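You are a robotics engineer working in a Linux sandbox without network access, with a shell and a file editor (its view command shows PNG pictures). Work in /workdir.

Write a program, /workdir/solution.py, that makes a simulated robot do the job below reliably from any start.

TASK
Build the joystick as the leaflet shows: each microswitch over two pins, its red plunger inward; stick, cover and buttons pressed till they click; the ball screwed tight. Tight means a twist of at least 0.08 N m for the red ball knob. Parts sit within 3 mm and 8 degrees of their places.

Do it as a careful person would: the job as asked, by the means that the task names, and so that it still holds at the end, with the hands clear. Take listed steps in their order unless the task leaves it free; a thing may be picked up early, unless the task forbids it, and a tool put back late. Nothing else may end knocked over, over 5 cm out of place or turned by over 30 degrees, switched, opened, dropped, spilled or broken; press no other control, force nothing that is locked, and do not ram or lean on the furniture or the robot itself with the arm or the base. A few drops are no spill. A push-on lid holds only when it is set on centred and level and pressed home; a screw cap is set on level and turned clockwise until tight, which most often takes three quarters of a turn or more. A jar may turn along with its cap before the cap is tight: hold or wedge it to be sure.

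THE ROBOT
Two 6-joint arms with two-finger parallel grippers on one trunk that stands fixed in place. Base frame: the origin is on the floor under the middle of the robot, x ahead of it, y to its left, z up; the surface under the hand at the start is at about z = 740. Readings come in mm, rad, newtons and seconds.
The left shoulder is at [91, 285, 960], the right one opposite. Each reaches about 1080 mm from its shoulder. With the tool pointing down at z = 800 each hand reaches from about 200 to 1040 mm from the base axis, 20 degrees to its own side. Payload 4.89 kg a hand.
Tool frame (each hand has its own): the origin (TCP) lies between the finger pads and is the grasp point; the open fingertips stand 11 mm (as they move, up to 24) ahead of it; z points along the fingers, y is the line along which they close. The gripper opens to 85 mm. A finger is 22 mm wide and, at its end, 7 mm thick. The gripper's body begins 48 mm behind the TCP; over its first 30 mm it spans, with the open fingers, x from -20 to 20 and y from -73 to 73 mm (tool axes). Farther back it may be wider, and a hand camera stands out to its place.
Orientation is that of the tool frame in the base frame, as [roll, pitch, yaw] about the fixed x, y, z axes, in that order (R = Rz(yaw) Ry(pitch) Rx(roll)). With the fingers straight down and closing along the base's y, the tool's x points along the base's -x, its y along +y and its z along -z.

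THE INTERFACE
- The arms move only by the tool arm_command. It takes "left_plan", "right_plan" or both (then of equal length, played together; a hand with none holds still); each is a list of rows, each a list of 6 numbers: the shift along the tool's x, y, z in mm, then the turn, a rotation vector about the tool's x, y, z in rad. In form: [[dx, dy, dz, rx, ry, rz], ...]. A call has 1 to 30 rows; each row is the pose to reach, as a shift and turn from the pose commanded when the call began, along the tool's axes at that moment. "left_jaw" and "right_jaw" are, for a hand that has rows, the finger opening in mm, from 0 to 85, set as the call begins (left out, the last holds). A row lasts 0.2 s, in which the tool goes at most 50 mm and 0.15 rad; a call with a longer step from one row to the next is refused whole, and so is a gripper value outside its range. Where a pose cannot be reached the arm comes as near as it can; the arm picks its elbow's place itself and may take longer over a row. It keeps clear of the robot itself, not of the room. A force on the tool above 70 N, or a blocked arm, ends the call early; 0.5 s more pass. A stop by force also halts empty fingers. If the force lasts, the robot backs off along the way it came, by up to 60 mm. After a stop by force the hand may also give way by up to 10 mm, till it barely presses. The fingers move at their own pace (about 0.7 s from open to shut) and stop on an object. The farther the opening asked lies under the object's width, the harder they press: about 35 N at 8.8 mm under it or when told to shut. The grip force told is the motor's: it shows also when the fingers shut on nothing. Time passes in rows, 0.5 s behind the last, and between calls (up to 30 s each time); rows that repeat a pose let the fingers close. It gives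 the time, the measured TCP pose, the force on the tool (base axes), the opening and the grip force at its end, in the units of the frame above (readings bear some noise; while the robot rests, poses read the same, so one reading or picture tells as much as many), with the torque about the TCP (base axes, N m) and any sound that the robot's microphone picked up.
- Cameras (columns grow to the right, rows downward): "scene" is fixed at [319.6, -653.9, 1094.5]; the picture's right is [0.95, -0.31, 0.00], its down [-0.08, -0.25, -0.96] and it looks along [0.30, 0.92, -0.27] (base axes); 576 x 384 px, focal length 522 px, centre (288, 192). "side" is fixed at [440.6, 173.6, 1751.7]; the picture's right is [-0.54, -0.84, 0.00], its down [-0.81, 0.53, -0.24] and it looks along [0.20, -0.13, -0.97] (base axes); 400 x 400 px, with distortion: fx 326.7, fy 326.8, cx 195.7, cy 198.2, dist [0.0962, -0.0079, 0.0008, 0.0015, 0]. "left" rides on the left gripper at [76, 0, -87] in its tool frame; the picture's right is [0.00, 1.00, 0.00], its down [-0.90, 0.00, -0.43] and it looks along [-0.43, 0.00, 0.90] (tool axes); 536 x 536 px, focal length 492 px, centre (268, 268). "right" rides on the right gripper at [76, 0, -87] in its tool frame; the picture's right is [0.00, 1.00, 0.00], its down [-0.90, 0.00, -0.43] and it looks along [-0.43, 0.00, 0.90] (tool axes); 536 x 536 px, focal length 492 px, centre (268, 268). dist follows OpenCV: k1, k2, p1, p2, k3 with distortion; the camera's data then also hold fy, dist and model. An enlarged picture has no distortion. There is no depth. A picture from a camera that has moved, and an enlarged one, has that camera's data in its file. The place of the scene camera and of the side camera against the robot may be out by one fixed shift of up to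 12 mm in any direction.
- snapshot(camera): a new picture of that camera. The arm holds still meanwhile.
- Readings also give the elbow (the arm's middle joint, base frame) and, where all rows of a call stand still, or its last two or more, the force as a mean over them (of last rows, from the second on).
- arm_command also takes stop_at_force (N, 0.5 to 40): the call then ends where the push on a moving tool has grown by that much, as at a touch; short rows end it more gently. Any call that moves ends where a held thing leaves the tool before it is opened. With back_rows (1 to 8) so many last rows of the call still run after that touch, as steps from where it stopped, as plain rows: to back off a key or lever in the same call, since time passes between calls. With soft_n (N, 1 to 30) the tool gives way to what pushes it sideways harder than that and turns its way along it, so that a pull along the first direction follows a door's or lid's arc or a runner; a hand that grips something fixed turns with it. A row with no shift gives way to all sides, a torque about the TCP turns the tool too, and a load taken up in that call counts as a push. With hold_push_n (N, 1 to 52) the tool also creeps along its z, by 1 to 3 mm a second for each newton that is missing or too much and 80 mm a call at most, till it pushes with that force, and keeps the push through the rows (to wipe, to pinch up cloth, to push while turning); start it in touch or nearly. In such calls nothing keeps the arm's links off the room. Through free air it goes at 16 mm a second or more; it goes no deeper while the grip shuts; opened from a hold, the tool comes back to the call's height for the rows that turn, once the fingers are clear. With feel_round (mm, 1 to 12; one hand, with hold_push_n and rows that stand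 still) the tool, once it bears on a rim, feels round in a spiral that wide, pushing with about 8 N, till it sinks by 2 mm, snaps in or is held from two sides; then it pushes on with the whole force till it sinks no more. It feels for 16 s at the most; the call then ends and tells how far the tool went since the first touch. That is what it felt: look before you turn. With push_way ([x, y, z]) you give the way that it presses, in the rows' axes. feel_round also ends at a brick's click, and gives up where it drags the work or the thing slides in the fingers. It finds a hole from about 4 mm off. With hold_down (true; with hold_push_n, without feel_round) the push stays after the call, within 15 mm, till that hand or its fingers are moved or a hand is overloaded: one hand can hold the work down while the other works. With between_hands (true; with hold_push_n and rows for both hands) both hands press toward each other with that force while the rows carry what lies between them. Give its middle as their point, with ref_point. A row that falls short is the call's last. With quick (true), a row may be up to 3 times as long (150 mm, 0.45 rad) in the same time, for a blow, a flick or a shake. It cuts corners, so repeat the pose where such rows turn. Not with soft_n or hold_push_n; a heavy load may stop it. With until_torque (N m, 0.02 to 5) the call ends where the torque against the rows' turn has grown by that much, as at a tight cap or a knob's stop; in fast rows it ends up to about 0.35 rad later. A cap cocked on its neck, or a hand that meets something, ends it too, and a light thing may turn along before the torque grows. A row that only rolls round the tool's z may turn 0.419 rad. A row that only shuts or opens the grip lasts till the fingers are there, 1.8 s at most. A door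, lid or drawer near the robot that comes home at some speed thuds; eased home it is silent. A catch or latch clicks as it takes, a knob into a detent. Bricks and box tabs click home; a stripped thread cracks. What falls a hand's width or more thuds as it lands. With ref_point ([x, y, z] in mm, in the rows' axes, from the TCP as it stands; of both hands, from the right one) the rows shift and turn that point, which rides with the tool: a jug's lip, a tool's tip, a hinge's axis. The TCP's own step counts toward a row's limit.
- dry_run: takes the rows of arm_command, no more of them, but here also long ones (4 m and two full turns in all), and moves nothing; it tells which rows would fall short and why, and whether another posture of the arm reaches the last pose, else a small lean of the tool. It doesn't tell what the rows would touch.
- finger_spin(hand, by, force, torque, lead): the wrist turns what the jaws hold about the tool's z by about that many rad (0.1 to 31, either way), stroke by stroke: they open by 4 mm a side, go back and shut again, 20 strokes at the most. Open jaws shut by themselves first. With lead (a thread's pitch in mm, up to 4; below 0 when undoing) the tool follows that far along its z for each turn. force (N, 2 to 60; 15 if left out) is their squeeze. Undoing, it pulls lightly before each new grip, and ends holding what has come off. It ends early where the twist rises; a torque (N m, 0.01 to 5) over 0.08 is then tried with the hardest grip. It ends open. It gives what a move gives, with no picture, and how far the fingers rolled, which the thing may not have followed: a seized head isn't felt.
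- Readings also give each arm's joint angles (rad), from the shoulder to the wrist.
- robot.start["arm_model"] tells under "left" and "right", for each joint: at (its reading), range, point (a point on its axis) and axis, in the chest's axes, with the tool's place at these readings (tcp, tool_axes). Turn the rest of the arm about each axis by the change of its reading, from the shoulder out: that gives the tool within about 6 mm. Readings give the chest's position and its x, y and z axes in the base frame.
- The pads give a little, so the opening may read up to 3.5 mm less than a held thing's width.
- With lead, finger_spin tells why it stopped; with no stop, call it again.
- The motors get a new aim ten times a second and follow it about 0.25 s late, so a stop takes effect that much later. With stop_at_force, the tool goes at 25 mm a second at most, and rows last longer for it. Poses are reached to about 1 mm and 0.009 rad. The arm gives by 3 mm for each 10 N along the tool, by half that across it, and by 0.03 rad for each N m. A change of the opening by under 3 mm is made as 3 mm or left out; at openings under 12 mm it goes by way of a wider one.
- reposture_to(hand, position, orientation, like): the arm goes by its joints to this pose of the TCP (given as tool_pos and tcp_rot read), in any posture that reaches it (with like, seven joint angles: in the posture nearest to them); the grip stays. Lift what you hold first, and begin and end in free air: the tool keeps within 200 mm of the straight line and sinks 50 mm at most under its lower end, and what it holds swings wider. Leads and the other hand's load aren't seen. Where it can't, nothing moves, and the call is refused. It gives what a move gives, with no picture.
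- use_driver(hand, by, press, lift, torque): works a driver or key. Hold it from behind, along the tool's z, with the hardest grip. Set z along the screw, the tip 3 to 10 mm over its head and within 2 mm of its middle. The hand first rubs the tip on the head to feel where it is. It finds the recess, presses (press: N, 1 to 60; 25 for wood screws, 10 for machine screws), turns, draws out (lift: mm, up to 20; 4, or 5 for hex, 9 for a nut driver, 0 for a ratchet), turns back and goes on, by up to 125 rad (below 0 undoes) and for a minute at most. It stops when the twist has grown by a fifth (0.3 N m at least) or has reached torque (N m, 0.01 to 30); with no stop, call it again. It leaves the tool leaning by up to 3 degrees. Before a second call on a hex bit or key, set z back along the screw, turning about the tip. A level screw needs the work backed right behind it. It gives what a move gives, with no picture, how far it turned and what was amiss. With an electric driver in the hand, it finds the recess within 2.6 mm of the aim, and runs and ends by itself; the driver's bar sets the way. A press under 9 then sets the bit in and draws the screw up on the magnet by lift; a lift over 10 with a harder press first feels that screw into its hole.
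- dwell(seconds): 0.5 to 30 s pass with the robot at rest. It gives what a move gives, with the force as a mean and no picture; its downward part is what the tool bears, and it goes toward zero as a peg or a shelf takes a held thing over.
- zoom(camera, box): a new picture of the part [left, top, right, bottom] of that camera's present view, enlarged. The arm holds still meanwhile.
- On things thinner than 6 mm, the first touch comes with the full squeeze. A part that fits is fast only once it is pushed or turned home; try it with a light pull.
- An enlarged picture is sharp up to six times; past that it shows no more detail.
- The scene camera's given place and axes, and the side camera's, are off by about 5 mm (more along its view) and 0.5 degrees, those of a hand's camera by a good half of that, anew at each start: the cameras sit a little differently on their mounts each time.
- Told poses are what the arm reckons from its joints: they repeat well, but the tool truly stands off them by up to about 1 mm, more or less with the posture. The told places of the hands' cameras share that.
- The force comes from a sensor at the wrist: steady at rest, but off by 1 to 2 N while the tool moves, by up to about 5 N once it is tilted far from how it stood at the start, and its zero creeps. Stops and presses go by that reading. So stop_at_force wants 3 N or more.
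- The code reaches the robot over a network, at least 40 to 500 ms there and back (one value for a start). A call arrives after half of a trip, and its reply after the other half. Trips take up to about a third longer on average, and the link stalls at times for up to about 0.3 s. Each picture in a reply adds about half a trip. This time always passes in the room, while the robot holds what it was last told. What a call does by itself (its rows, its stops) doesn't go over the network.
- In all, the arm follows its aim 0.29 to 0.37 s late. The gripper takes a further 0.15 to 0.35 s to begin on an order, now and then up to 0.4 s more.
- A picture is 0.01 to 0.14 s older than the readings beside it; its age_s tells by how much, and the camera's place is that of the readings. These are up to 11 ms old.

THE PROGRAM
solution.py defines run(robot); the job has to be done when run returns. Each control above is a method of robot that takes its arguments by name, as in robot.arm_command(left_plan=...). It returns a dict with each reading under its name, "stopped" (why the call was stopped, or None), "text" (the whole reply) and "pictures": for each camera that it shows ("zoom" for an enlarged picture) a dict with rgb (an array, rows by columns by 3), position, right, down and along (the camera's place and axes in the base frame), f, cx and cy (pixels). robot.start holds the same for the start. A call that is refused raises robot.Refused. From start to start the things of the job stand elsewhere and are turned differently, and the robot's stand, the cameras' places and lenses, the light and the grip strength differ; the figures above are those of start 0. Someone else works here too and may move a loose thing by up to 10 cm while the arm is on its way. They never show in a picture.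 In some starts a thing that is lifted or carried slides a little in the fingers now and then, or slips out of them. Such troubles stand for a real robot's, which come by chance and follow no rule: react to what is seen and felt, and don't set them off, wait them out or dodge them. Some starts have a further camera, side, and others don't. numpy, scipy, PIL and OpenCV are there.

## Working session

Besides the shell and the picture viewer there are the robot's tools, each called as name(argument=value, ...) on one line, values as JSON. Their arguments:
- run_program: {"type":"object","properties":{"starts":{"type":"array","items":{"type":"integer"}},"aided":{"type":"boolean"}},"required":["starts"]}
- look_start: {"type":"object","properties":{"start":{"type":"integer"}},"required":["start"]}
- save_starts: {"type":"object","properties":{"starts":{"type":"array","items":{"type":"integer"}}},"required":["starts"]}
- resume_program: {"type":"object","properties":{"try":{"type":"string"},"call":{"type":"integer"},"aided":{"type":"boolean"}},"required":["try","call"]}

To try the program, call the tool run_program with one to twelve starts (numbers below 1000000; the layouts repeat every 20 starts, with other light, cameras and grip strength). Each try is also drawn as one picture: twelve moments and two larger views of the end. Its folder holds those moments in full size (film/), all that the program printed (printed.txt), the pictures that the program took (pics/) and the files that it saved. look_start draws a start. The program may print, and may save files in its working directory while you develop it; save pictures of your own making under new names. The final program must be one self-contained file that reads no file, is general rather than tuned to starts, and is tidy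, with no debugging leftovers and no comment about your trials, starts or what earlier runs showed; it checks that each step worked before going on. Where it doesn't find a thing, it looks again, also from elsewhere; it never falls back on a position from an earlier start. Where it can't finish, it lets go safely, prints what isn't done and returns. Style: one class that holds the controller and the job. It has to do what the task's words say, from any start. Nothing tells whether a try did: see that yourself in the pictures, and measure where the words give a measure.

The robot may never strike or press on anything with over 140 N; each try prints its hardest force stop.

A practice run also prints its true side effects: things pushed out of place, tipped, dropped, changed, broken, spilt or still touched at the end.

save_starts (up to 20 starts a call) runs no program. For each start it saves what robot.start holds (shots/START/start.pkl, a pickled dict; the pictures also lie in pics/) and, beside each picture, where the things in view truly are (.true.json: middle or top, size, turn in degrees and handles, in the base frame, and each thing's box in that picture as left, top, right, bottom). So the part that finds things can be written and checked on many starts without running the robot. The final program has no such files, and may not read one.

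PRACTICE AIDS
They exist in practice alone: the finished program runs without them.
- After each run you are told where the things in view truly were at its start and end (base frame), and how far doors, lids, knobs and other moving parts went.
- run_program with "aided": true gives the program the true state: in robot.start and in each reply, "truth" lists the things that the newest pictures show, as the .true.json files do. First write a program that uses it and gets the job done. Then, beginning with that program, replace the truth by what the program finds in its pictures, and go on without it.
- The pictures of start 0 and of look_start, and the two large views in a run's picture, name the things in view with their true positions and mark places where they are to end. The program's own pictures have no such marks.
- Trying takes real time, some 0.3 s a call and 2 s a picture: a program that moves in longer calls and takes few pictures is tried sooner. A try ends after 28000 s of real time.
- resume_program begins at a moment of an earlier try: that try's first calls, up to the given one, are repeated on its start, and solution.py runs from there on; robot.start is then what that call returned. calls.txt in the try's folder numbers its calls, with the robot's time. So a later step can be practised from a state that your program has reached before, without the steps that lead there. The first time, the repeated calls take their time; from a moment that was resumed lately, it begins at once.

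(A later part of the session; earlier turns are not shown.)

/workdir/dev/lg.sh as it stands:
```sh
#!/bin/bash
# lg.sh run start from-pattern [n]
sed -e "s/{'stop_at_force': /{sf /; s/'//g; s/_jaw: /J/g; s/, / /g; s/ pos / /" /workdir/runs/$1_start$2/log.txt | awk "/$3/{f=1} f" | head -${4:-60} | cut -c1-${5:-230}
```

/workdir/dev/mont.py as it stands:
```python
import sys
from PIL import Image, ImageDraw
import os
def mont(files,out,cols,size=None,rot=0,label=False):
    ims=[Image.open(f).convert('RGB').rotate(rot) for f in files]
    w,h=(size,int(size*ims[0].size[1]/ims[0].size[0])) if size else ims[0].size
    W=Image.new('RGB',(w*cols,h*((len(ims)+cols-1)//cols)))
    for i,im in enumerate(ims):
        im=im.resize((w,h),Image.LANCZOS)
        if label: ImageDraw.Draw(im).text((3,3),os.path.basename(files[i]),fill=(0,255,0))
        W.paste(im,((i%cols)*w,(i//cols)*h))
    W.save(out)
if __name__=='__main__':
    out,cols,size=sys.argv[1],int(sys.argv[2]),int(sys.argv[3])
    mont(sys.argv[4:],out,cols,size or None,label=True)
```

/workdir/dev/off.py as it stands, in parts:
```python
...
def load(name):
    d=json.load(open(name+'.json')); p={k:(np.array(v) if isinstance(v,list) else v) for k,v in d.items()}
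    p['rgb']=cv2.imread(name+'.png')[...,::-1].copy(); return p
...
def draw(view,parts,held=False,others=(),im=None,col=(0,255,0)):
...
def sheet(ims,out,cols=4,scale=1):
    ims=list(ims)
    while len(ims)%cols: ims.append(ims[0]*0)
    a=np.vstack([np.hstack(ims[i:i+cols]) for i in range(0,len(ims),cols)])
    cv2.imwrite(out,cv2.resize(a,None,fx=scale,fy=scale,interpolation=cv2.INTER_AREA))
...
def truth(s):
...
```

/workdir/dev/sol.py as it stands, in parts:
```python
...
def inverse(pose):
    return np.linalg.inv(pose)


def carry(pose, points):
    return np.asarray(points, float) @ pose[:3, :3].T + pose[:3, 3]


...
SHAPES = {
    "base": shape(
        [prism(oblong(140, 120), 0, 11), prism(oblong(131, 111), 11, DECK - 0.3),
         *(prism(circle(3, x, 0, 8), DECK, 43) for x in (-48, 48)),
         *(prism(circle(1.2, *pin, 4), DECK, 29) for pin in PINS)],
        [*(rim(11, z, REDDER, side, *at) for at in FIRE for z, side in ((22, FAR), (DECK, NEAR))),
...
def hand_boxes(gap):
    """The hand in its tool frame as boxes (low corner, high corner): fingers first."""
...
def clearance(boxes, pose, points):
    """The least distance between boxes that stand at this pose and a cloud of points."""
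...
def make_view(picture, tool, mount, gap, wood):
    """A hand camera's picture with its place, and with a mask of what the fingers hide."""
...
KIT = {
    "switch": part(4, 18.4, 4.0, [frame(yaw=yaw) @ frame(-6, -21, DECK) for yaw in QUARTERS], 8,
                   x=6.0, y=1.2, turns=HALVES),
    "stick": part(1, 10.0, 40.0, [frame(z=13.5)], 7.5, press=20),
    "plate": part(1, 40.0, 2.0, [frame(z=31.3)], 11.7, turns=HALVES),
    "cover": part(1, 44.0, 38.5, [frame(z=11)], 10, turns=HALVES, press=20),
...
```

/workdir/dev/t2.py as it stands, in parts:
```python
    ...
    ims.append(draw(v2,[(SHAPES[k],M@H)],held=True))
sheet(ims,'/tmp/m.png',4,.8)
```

resume_program(try="010_start10", call=256, aided=true)

```text
start 10: the program ran to its end; ended at 652 s after 42 calls; force stops 0; side effects: js ball is still touched; picture: runs/011_start10/film.png
truly, at the start (base frame, mm): joystick base middle [617.0, 14.0, 761.0], turned -90.0 degrees; microswitch middle [488.0, -137.0, 745.0], turned -145.0 degrees; microswitch middle [462.0, -210.0, 745.0], turned 118.0 degrees; microswitch middle [467.0, -40.0, 745.0], turned -165.0 degrees; microswitch middle [431.0, 117.0, 745.0], turned -143.0 degrees; yellow gate plate middle [676.0, -235.0, 744.0], turned 84.0 degrees; white dust washer middle [430.0, 56.0, 746.0], turned 180.0 degrees; steel stick middle [587.0, -261.0, 778.0], turned 18.0 degrees; joystick cover middle [548.0, 206.0, 764.0], turned -91.0 degrees; red fire button middle [649.0, 282.0, 755.0], turned 45.0 degrees; red fire button middle [676.0, 122.0, 755.0], turned 61.0 degrees; red ball knob middle [536.0, -266.0, 758.0], turned -88.0 degrees; pink stick holder middle [613.0, -114.0, 747.0], turned -90.0 degrees;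 black memory pack middle [575.0, -345.0, 753.0], turned -4.0 degrees; white mailer left inner wall middle [545.0, -441.0, 741.0], turned to 0.0 degrees (shut 90.0, open 0.0); joystick leaflet middle [888.0, -37.0, 873.0], turned -85.0 degrees
truly, at the end (base frame, mm): joystick base middle [618.0, 14.0, 761.0], turned -108.0 degrees; microswitch middle [600.0, 30.0, 766.0], turned -108.0 degrees; microswitch middle [601.0, -2.0, 766.0], turned -18.0 degrees; microswitch middle [632.0, 30.0, 766.0], turned 162.0 degrees; microswitch middle [633.0, -1.0, 766.0], turned 72.0 degrees; yellow gate plate middle [616.0, 14.0, 775.0], turned 72.0 degrees; white dust washer middle [617.0, 14.0, 806.0], turned 159.0 degrees; steel stick middle [617.0, 15.0, 791.0], turned -31.0 degrees; joystick cover middle [616.0, 14.0, 776.0], turned -108.0 degrees; red fire button middle [638.0, -43.0, 785.0], turned -4.0 degrees; red fire button middle [667.0, 48.0, 785.0], turned 87.0 degrees; red ball knob middle [617.0, 15.0, 837.0], turned -119.0 degrees; pink stick holder middle [613.0, -114.0, 747.0], turned -90.0 degrees; joystick leaflet middle [888.0, -37.0, 873.0], turned -85.0 degrees; black memory pack middle [575.0, -345.0, 753.0], turned -4.0 degrees
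truly, parts that move: white mailer left inner wall turns from 90 (shut) to 0 (open) degrees: 0 at the start, 0 to 0 on the way, 0 at the end; white mailer left front ear turns from 90 (shut) to 0 (open) degrees: -0 at the start, -0 to -0 on the way, -0 at the end; white mailer left wall top turns from 90 (shut) to 0 (open) degrees: 0 at the start, 0 to 0 on the way, 0 at the end; white mailer left outer wall turns from 90 (shut) to 0 (open) degrees: -0 at the start, -0 to -0 on the way, -0 at the end
```

```bash
cd /workdir; dev/lg.sh 011 10 "." 60 170
```

```text
1 t590 r arm 1 {rightJ0.0} [616.6 13.0 854.2] y29 err [0.0 0.0 0.2] F [0.2 0.2 0.5] Tz 0.0 gap 34.4  
2 t592 r dwe 0 {seconds: 1} [616.6 13.0 854.2] y29 err [0.0 0.0 0.2] F [0.1 0.3 0.4] Tz -0.01 gap 34.4  
[(joystick cov 776.0 -90.0) (red ball kno 837.0 -88.0)]
4 t594 r arm 4  [616.6 13.0 854.2] y26 err [0.0 0.0 0.2] F [-0.1 0.3 -0.5] Tz 0.13 gap 34.4  
5 t595 r arm 4  [616.6 13.0 854.2] y23 err [0.0 0.0 0.2] F [0.0 0.2 -0.6] Tz 0.12 gap 34.4  
6 t597 r arm 4  [616.6 13.1 854.2] y20 err [0.0 0.1 0.2] F [0.1 0.8 -0.3] Tz 0.24 gap 34.4  
7 t599 r arm 4  [616.7 13.3 854.2] y17 err [0.1 0.3 0.2] F [0.4 0.8 -0.6] Tz 0.44 gap 34.4  
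[(joystick cov 776.0 -90.0) (red ball kno 837.0 -101.0)]
9 t600 r arm 4  [616.7 13.3 854.2] y13 err [0.1 0.3 0.2] F [0.4 0.4 -0.6] Tz 0.47 gap 34.4  
10 t602 r arm 4  [617.0 13.4 854.2] y10 err [0.4 0.4 0.2] F [-0.3 1.0 0.1] Tz 0.52 gap 34.4  
11 t604 r arm 4  [616.9 13.2 854.2] y6 err [0.3 0.2 0.2] F [-0.4 -0.6 -0.2] Tz 0.49 gap 34.4  
12 t605 r arm 4  [616.8 13.4 854.2] y3 err [0.2 0.4 0.2] F [0.0 0.8 -0.5] Tz 0.53 gap 34.4  
[(joystick cov 776.0 -102.0) (red ball kno 837.0 -113.0)]
14 t607 r arm 4  [616.8 13.3 854.2] y-1 err [0.2 0.3 0.2] F [-0.1 0.1 -0.2] Tz 0.36 gap 33.6  
15 t608 r arm 4  [616.7 13.2 854.1] y-4 err [0.1 0.2 0.1] F [-0.8 -0.1 0.7] Tz 0.48 gap 33.2  
16 t610 r arm 4  [616.7 13.2 854.1] y-7 err [0.1 0.2 0.1] F [0.9 0.1 -0.3] Tz 0.49 gap 33.2  
17 t612 r arm 4  [616.6 13.4 854.1] y-11 err [0.0 0.4 0.1] F [-0.1 -0.1 -0.2] Tz 0.55 gap 33.2  
[(joystick cov 776.0 -107.0) (red ball kno 837.0 -119.0)]
19 t613 r arm 1 {rightJ45.0} [616.6 13.4 854.2] y-12 err [0.0 0.4 0.2] F [0.0 0.1 -0.3] Tz 0.01 gap 45.6  
[(joystick cov 776.0 -107.0) (red ball kno 837.0 -109.0)]
21 t616 r arm 1 {rightJ0.0} [616.6 13.4 854.4] y-12 err [0.0 0.4 0.4] F [0.0 0.1 0.4] Tz 0.02 gap 34.4  
22 t618 r arm 7 {hold_push_n: 15} [617.1 13.7 854.0] y-16 err [0.5 0.7 0.0] F [-2.5 -1.1 14.2] Tz 0.2 gap 34.4  
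23 t620 r arm 7 {hold_push_n: 15} [616.9 13.7 854.0] y-20 err [-0.2 0.0 0.0] F [-3.0 -1.7 14.8] Tz 0.45 gap 34.4  
24 t622 r arm 7 {hold_push_n: 15} [616.7 13.6 854.0] y-24 err [-0.2 -0.1 0.0] F [-3.9 -2.2 14.5] Tz 0.81 gap 34.4  
25 t624 r arm 7 {hold_push_n: 15} [617.1 13.3 853.5] y-29 err [0.4 -0.3 -0.5] F [-4.1 -2.1 16.9] Tz 0.8 gap 34.8  
[(joystick cov 776.0 -108.0) (red ball kno 837.0 -121.0)]
27 t627 r arm 7 {hold_push_n: 15} [617.2 13.1 853.1] y-33 err [0.1 -0.2 -0.4] F [-1.2 -1.6 13.9] Tz 0.68 gap 34.8  
28 t629 r arm 7 {hold_push_n: 15} [617.3 13.1 852.4] y-38 err [0.1 0.0 -0.7] F [-0.8 -0.9 15.2] Tz 0.51 gap 34.4  
29 t631 r arm 7 {hold_push_n: 15} [617.5 13.0 851.9] y-43 err [0.2 -0.1 -0.5] F [-1.5 -1.5 16.2] Tz 0.36 gap 33.2  
30 t633 r arm 7 {hold_push_n: 15} [617.3 13.0 851.5] y-48 err [-0.2 0.0 -0.4] F [-1.0 -3.5 16.9] Tz 0.53 gap 33.2  
[(joystick cov 776.0 -108.0) (red ball kno 837.0 -119.0)]
32 t636 r arm 7 {hold_push_n: 15} [617.2 12.8 851.4] y-52 err [-0.1 -0.2 -0.1] F [-1.7 -2.1 14.3] Tz 0.77 gap 33.6  
33 t638 r arm 7 {hold_push_n: 15} [617.0 12.7 850.9] y-56 err [-0.2 -0.1 -0.5] F [-1.2 -2.0 14.3] Tz 0.88 gap 34.0  
34 t640 r arm 7 {hold_push_n: 15} [617.2 12.8 850.2] y-61 err [0.2 0.1 -0.7] F [-3.2 -2.3 14.6] Tz 0.79 gap 34.4  
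35 t642 r arm 7 {hold_push_n: 15} [617.1 13.4 849.5] y-66 err [-0.1 0.6 -0.7] F [-2.9 -3.4 15.1] Tz 0.67 gap 34.8  
[(joystick cov 776.0 -108.0) (red ball kno 837.0 -121.0)]
37 t645 r arm 7 {hold_push_n: 15} [617.0 12.7 848.6] y-71 err [-0.1 -0.7 -0.9] F [-1.9 -2.2 14.3] Tz 0.56 gap 34.4  
38 t647 r arm 7 {hold_push_n: 15} [617.1 13.0 848.1] y-75 err [0.1 0.3 -0.5] F [-3.8 -2.3 15.0] Tz 0.46 gap 34.0  
39 t649 r arm 7 {hold_push_n: 15} [617.3 13.6 847.8] y-80 err [0.2 0.6 -0.3] F [-2.8 -2.8 14.5] Tz 0.36 gap 33.2  
40 t651 r arm 7 {hold_push_n: 15} [617.1 13.4 847.5] y-84 err [-0.2 -0.2 -0.3] F [-3.3 -2.3 14.8] Tz 0.56 gap 33.2  
[(joystick cov 776.0 -108.0) (red ball kno 837.0 -119.0)]
[(joystick cov 776.0 -108.0) (red ball kno 837.0 -119.0)]
```

```bash
cd /workdir; grep -hE "^(115|116|117|118|119|160|161|162|163|185|186|211|212) " runs/010_start10/log.txt | cut -c1-160;  grep -hE "^(119|12[0-3]|16[1-5]|18[1-5]|20[7-9]|21[01]) " runs/010_start5/log.txt | cut -c1-160; grep -E "fit .* (button|ball) " runs/010_start5/log.txt
```

```text
115 t198 r arm 1  pos [615.1, 14.6, 817.9] y-0 err [0.0, 0.1, -0.5] F [-5.2, -3.4, 19.3] Tz 0.02 gap 10.1  
116 t200 r arm 1 {'right_jaw': 18.0} pos [615.1, 14.5, 817.9] y-0 err [0.0, 0.0, -0.5] F [-0.4, -0.3, 0.2] Tz 0.02 gap 18.8  
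117 t201 r arm 4  pos [615.2, 14.4, 823.7] y-0 err [0.1, -0.1, -9.7] F [-0.7, 0.1, -0.4] Tz 0.0 gap 18.8  
118 t203 r arm 3 {'right_jaw': 60.0} pos [614.5, 14.3, 860.4] y-0 err [-0.6, -0.2, -9.6] F [-0.6, 0.2, -0.6] Tz 0.0 gap 60.8  
160 t275 l arm 1  pos [615.1, 12.7, 810.7] y-91 err [0.0, 0.0, -0.6] F [-6.1, 4.1, 25.2] Tz 0.01 gap 44.1  
161 t278 l arm 1 {'left_jaw': 52.0} pos [615.1, 12.7, 810.8] y-91 err [0.0, 0.0, -0.5] F [0.0, 0.3, 0.5] Tz 0.01 gap 52.1  
162 t279 l arm 4  pos [615.2, 13.1, 814.0] y-91 err [0.1, 0.4, -12.3] F [0.2, -0.2, -0.3] Tz -0.03 gap 52.1  
163 t281 l arm 4 {'left_jaw': 60.0} pos [615.4, 12.9, 870.1] y-91 err [0.2, -0.2, 0.1] F [0.3, -0.3, -0.3] Tz -0.02 gap 60.0  
185 t316 l arm 4  pos [653.3, -35.6, 819.3] y-31 err [-0.3, -0.2, -10.8] F [-0.7, -0.1, -0.2] Tz -0.03 gap 35.5  
186 t317 l arm 4 {'left_jaw': 60.0} pos [653.3, -35.4, 870.2] y-31 err [0.0, 0.2, 0.2] F [-0.1, -0.2, 0.0] Tz -0.01 gap 60.4  
211 t353 l arm 4  pos [654.1, 60.8, 823.3] y-16 err [-0.5, 0.0, -8.4] F [0.3, -0.7, -0.4] Tz -0.02 gap 36.5  
212 t354 l arm 3 {'left_jaw': 60.0} pos [654.3, 61.0, 861.5] y-16 err [-0.3, 0.2, -8.5] F [-0.5, -0.1, -0.5] Tz -0.02 gap 60.4  
119 t202 r arm 10 {'hold_push_n': 20} pos [652.0, 64.9, 817.5] y49 err [0.4, -0.5, -6.6] F [-3.7, -2.9, 19.1] Tz 0.02 gap 10.0  ['heard: snap']
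120 t203 r arm 1  pos [652.0, 64.9, 817.5] y49 err [0.0, 0.0, -0.5] F [-3.8, -2.8, 19.1] Tz 0.03 gap 10.0  
121 t205 r arm 1 {'right_jaw': 18.0} pos [651.9, 64.9, 817.5] y49 err [-0.1, 0.0, -0.5] F [-0.1, -0.1, 0.8] Tz 0.03 gap 18.5  
122 t206 r arm 4  pos [651.7, 64.9, 823.7] y49 err [-0.3, 0.0, -9.3] F [0.0, 0.3, -0.4] Tz 0.01 gap 18.5  
123 t208 r arm 3 {'right_jaw': 60.0} pos [651.6, 65.1, 860.9] y49 err [-0.4, 0.2, -9.1] F [-0.4, 0.2, -0.1] Tz 0.02 gap 60.5  
161 t278 l arm 10 {'hold_push_n': 27} pos [651.9, 64.7, 814.1] y95 err [-0.5, 0.2, -1.4] F [-7.9, 3.2, 26.4] Tz -0.02 gap 44.0  ['heard: snap']
162 t279 l arm 1  pos [651.9, 64.6, 814.1] y95 err [0.0, -0.1, -0.5] F [-7.4, 2.8, 24.6] Tz 0.0 gap 44.0  
163 t281 l arm 1 {'left_jaw': 52.0} pos [652.0, 64.7, 813.2] y95 err [0.1, 0.0, -1.4] F [-0.4, -0.8, -0.2] Tz 0.01 gap 52.0  
164 t282 l arm 4  pos [652.4, 65.1, 816.7] y95 err [0.5, 0.4, -12.9] F [-0.3, -0.7, -0.7] Tz -0.02 gap 52.0  
165 t284 l arm 4 {'left_jaw': 60.0} pos [651.9, 65.3, 870.3] y95 err [-0.5, 0.2, 0.3] F [-0.4, -0.3, -0.9] Tz -0.03 gap 60.0  
181 t309 l arm 10 {'hold_push_n': 20} pos [694.8, 19.3, 815.2] y-24 err [0.0, -0.4, 0.9] F [-4.0, 0.4, 21.6] Tz 0.05 gap 28.0  ['heard: snap']
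182 t310 l arm 1  pos [694.9, 19.3, 815.2] y-24 err [0.1, 0.0, -0.5] F [-3.6, -0.1, 19.4] Tz 0.02 gap 28.0  
183 t312 l arm 1 {'left_jaw': 35.6} pos [694.7, 19.3, 815.2] y-24 err [-0.1, 0.0, -0.5] F [0.3, -0.9, -0.4] Tz 0.02 gap 35.5  
184 t313 l arm 4  pos [694.0, 19.7, 820.4] y-24 err [-0.8, 0.4, -10.3] F [-0.6, -0.7, -0.5] Tz -0.01 gap 35.5  
185 t315 l arm 4 {'left_jaw': 60.0} pos [694.5, 19.5, 870.0] y-24 err [0.5, -0.2, 0.0] F [0.4, -0.8, -0.6] Tz -0.01 gap 60.5  
207 t347 l arm 10 {'hold_push_n': 20} pos [686.4, 115.0, 816.2] y-10 err [1.0, 0.2, -0.3] F [-0.3, 1.5, 19.0] Tz 0.0 gap 27.5  ['heard: snap']
208 t348 l arm 1  pos [686.4, 115.0, 816.1] y-10 err [0.0, 0.0, -0.6] F [-0.6, 1.5, 19.1] Tz 0.01 gap 27.5  
209 t350 l arm 1 {'left_jaw': 35.6} pos [686.4, 115.0, 816.2] y-10 err [0.0, 0.0, -0.5] F [-0.4, -0.6, -0.3] Tz 0.03 gap 35.5  
210 t351 l arm 4  pos [685.9, 115.4, 822.2] y-10 err [-0.5, 0.4, -9.5] F [-0.5, -1.1, -0.1] Tz 0.01 gap 35.5  
211 t353 l arm 3 {'left_jaw': 60.0} pos [685.8, 115.6, 860.7] y-10 err [-0.6, 0.6, -9.3] F [-0.2, -0.5, -0.8] Tz 0.0 gap 60.5  
   fit 168 button 1  [0.19 -1.69 -1.56 | 0.000 -0.000 0.000] sup 0.90
   fit 169 button 1  [0.07 0.02 -0.20 | -0.000 -0.000 0.000] sup 0.85
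   fit 176 button 1 held [-0.36 0.25 2.28 | -0.001 -0.007 -0.000] sup 0.78
   fit 177 button 1 held [0.42 -0.09 -0.32 | -0.008 -0.030 -0.000] sup 0.73
   fit 188 button 1  [1.60 0.79 -1.49 | 0.000 -0.000 -0.000] sup 0.88
   fit 188 button 1  [6.93 -5.50 0.12 | 0.000 0.000 0.000] sup 0.22
   fit 189 button 1  [0.08 0.03 -0.31 | -0.000 -0.000 0.000] sup 0.86
   fit 199 button 1 held [-0.43 0.06 2.52 | 0.004 -0.006 0.000] sup 0.70
   fit 200 button 1 held [0.34 0.08 -0.30 | 0.003 -0.022 0.000] sup 0.73
   fit 233 ball 1  [1.15 -0.36 -1.92 | 0.000 0.000 -0.000] sup 1.00
   fit 234 ball 1  [-0.44 -0.17 1.09 | 0.000 -0.000 -0.000] sup 1.00
   fit 242 ball 1 held [-0.42 0.42 0.78 | 0.001 0.001 -0.000] sup 1.00
   fit 243 ball 1 held [0.26 -0.02 -0.34 | -0.000 -0.001 0.000] sup 0.98
```

```bash
cd /workdir/dev; cat > rv.py <<'E'
"""rv.py run start n... : overlays of the recorded fits"""
from off import *
import sys
def recs(run,start): return pickle.load(open(f'/workdir/runs/{run}_start{start}/fits.pkl','rb'))
def rview(run,start,r):
    rgb=cv2.imread(f"/workdir/runs/{run}_start{start}/v{r['n']:03d}.png")[...,::-1].copy()
    return make_view(dict(rgb=rgb,f=r['f'],cx=r['centre'][0]+.5,cy=r['centre'][1]+.5),r['tool'],inverse(r['tool'])@r['camera'],r['gap'],r['wood'])
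def P(l): return [(SHAPES[k],p) for k,p in l]
if __name__=='__main__':
    ims=[]; run,start=sys.argv[1:3]; R=recs(run,start)
    for a in sys.argv[3:]:
        if ':' in a: run,start=a.split(':'); R=recs(run,start); continue
        im=None
        for r in R:
            if r['n']==int(a):
                v=rview(run,start,r); im=draw(v,[(m,r['M']@p) for m,p in P(r['parts'])],r['held'],P(r['others']),im,(255,255,0) if r['held'] else (0,255,0))
        if im is None: im=cv2.imread(f"/workdir/runs/{run}_start{start}/v{int(a):03d}.png")
        cv2.putText(im,f'{start}:{a}',(4,16),0,.6,(0,255,255),1); ims.append(im)
    sheet(ims,'/tmp/m.png',min(3,len(ims)),1 if len(ims)<=6 else .8)
E
python3 rv.py 010 10 151 167 177 178 225 247
```

```text
(no output)
```

View /tmp/m.png

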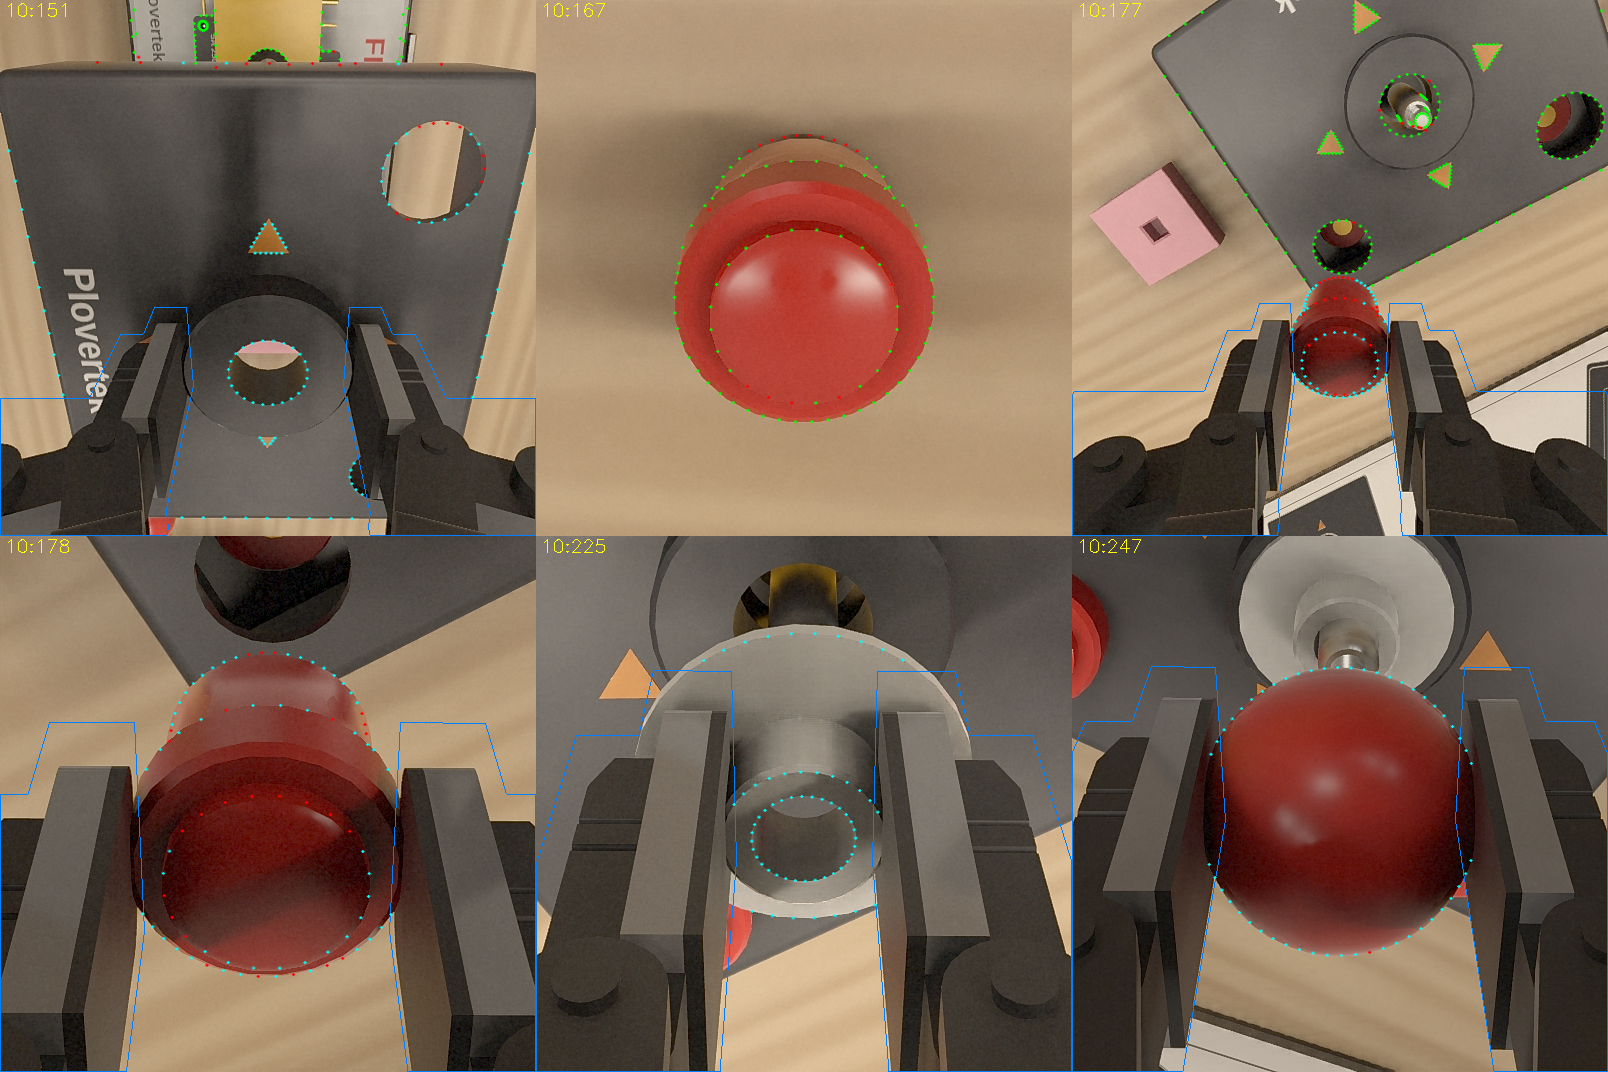

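```bash
cd /workdir/dev; python3 - <<'E'
from rv import *
ims=[]
for n in ['button_side0','button_side1','knob_side0','knob_side1','washer_side0','stick_side0']:
    p=load(f'../runs/005_start10/{n}'); im=(255*(p['rgb'][...,::-1]/255.)**.6).astype(np.uint8).copy(); ims.append(im); print(n,p['position'],p['along'],p['f'])
sheet(ims,'/tmp/m.png',3,1)
E
```

```text
button_side0 [ 469.3 -201.1  965.3] [ 5.011e-01  8.654e-01 -7.000e-04] 2663.0
button_side1 [ 495.9 -152.1  838.2] [0.4415 0.7659 0.4674] 2463.9
knob_side0 [469.9 200.5 966.3] [ 0.5015 -0.8652 -0.0018] 2663.0
knob_side1 [498.6 152.1 838.7] [ 0.4434 -0.7649  0.4673] 2463.9
washer_side0 [ 469.2 -201.1  965.9] [ 0.5019  0.865  -0.0041] 2690.2
stick_side0 [470.5 200.2 965.8] [ 0.5004 -0.8658 -0.0039] 1456.6
```

View /tmp/m.png

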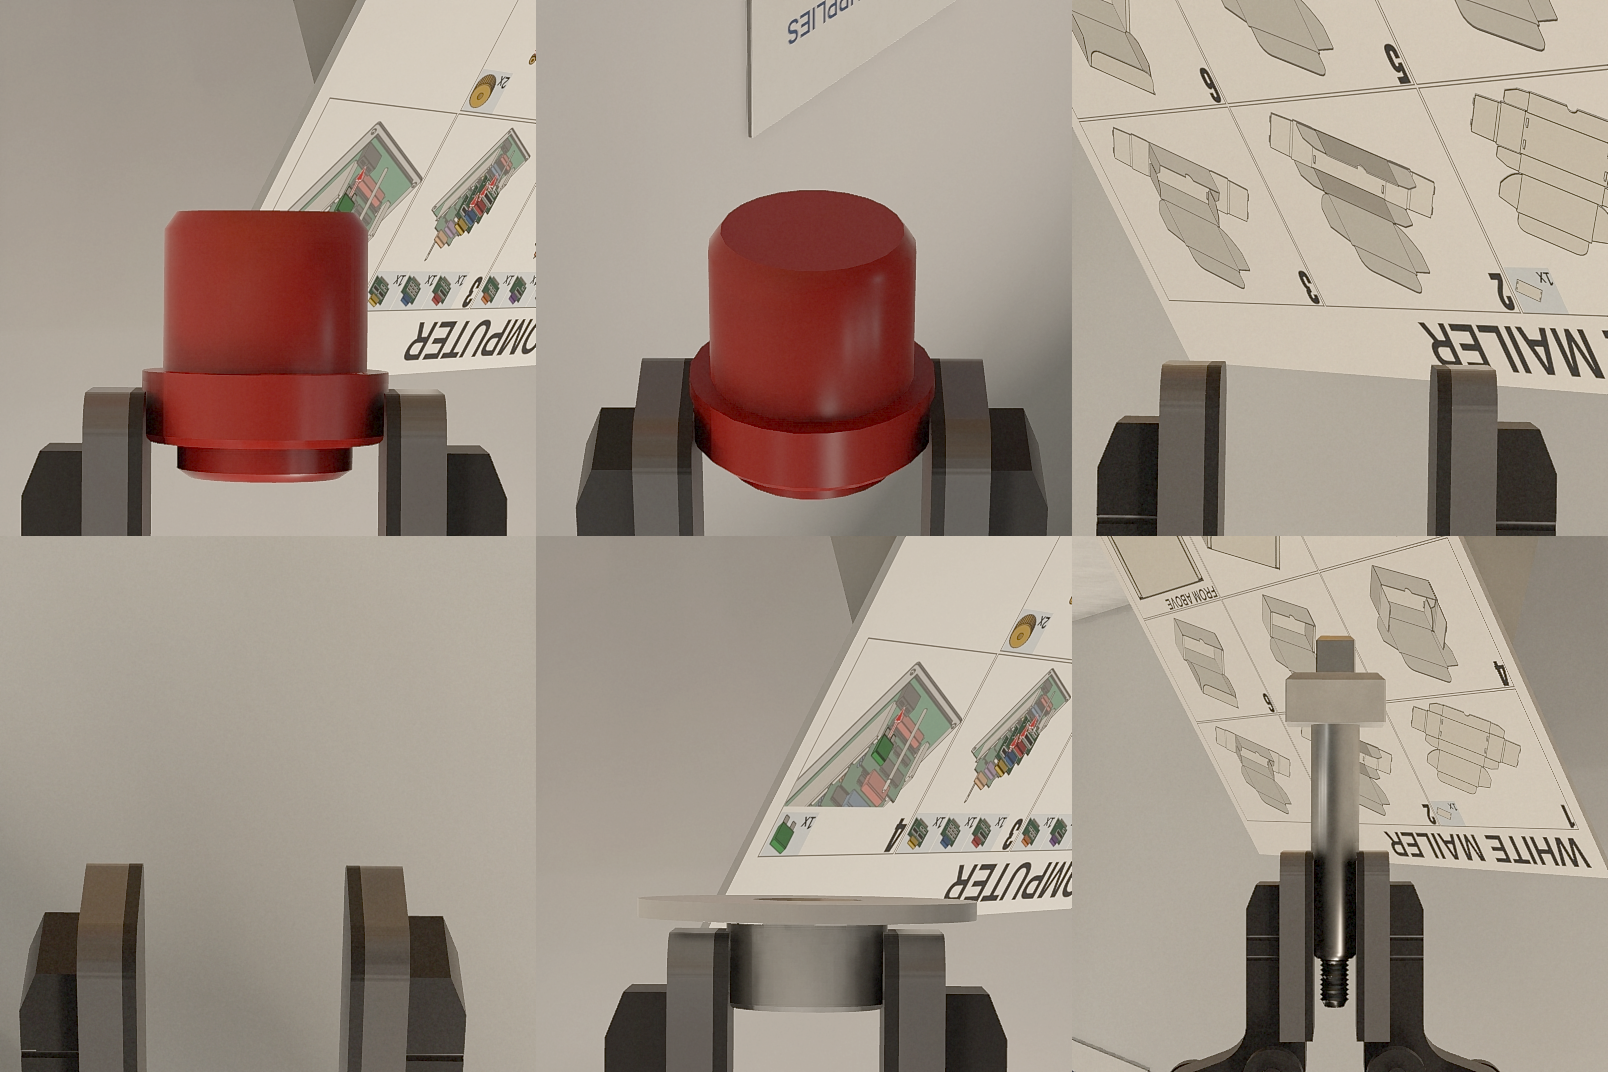

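```bash
cd /workdir/dev; python3 - <<'E'
from off import *
for s in range(20):
    T=truth(s)
    for k,P in T:
        if k in('switch','plate'):
            spec=KIT[k]; tool=P@spec.grips[0]
            for n,Q in T:
                if Q is not P and not (k=='plate' and n in('switch','stick')):
                    pts=carry(Q,SHAPES[n].skin); B=hand_boxes(spec.width+12)[:8]; c=clearance(B,tool,pts)
                    if c<8 and n!='switch':
                        print(s,k,n,'local',carry(inverse(P),Q[:3,3])[:2].round(),[round(clearance(B[i:i+1],tool,pts)) for i in range(8)],'open6',round(clearance(hand_boxes(spec.width+6)[:8],tool,pts),1))
E
python3 mont.py /tmp/m.png 2 536 ../runs/005_start10/stick_side1.png ../runs/005_start10/cover_side0.png
```

```text
0 switch plate local [36. 90.] [48, 10, 55, 6, 61, 38, 67, 83] open6 7.5
1 switch stick local [ 28. -35.] [8, 39, 4, 47, 1, 47, 0, 16] open6 -0.4
6 plate base local [  10. -104.] [11, 70, 3, 77, 24, 78, 43, 66] open6 6.3
9 switch button local [23. 48.] [48, 11, 56, 6, 52, 16, 45, 61] open6 8.5
11 switch holder local [-16. -59.] [14, 52, 7, 59, 32, 61, 61, 77] open6 9.9
17 switch stick local [ 5. 61.] [62, 25, 69, 17, 68, 5, 0, 21] open6 -0.4
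```

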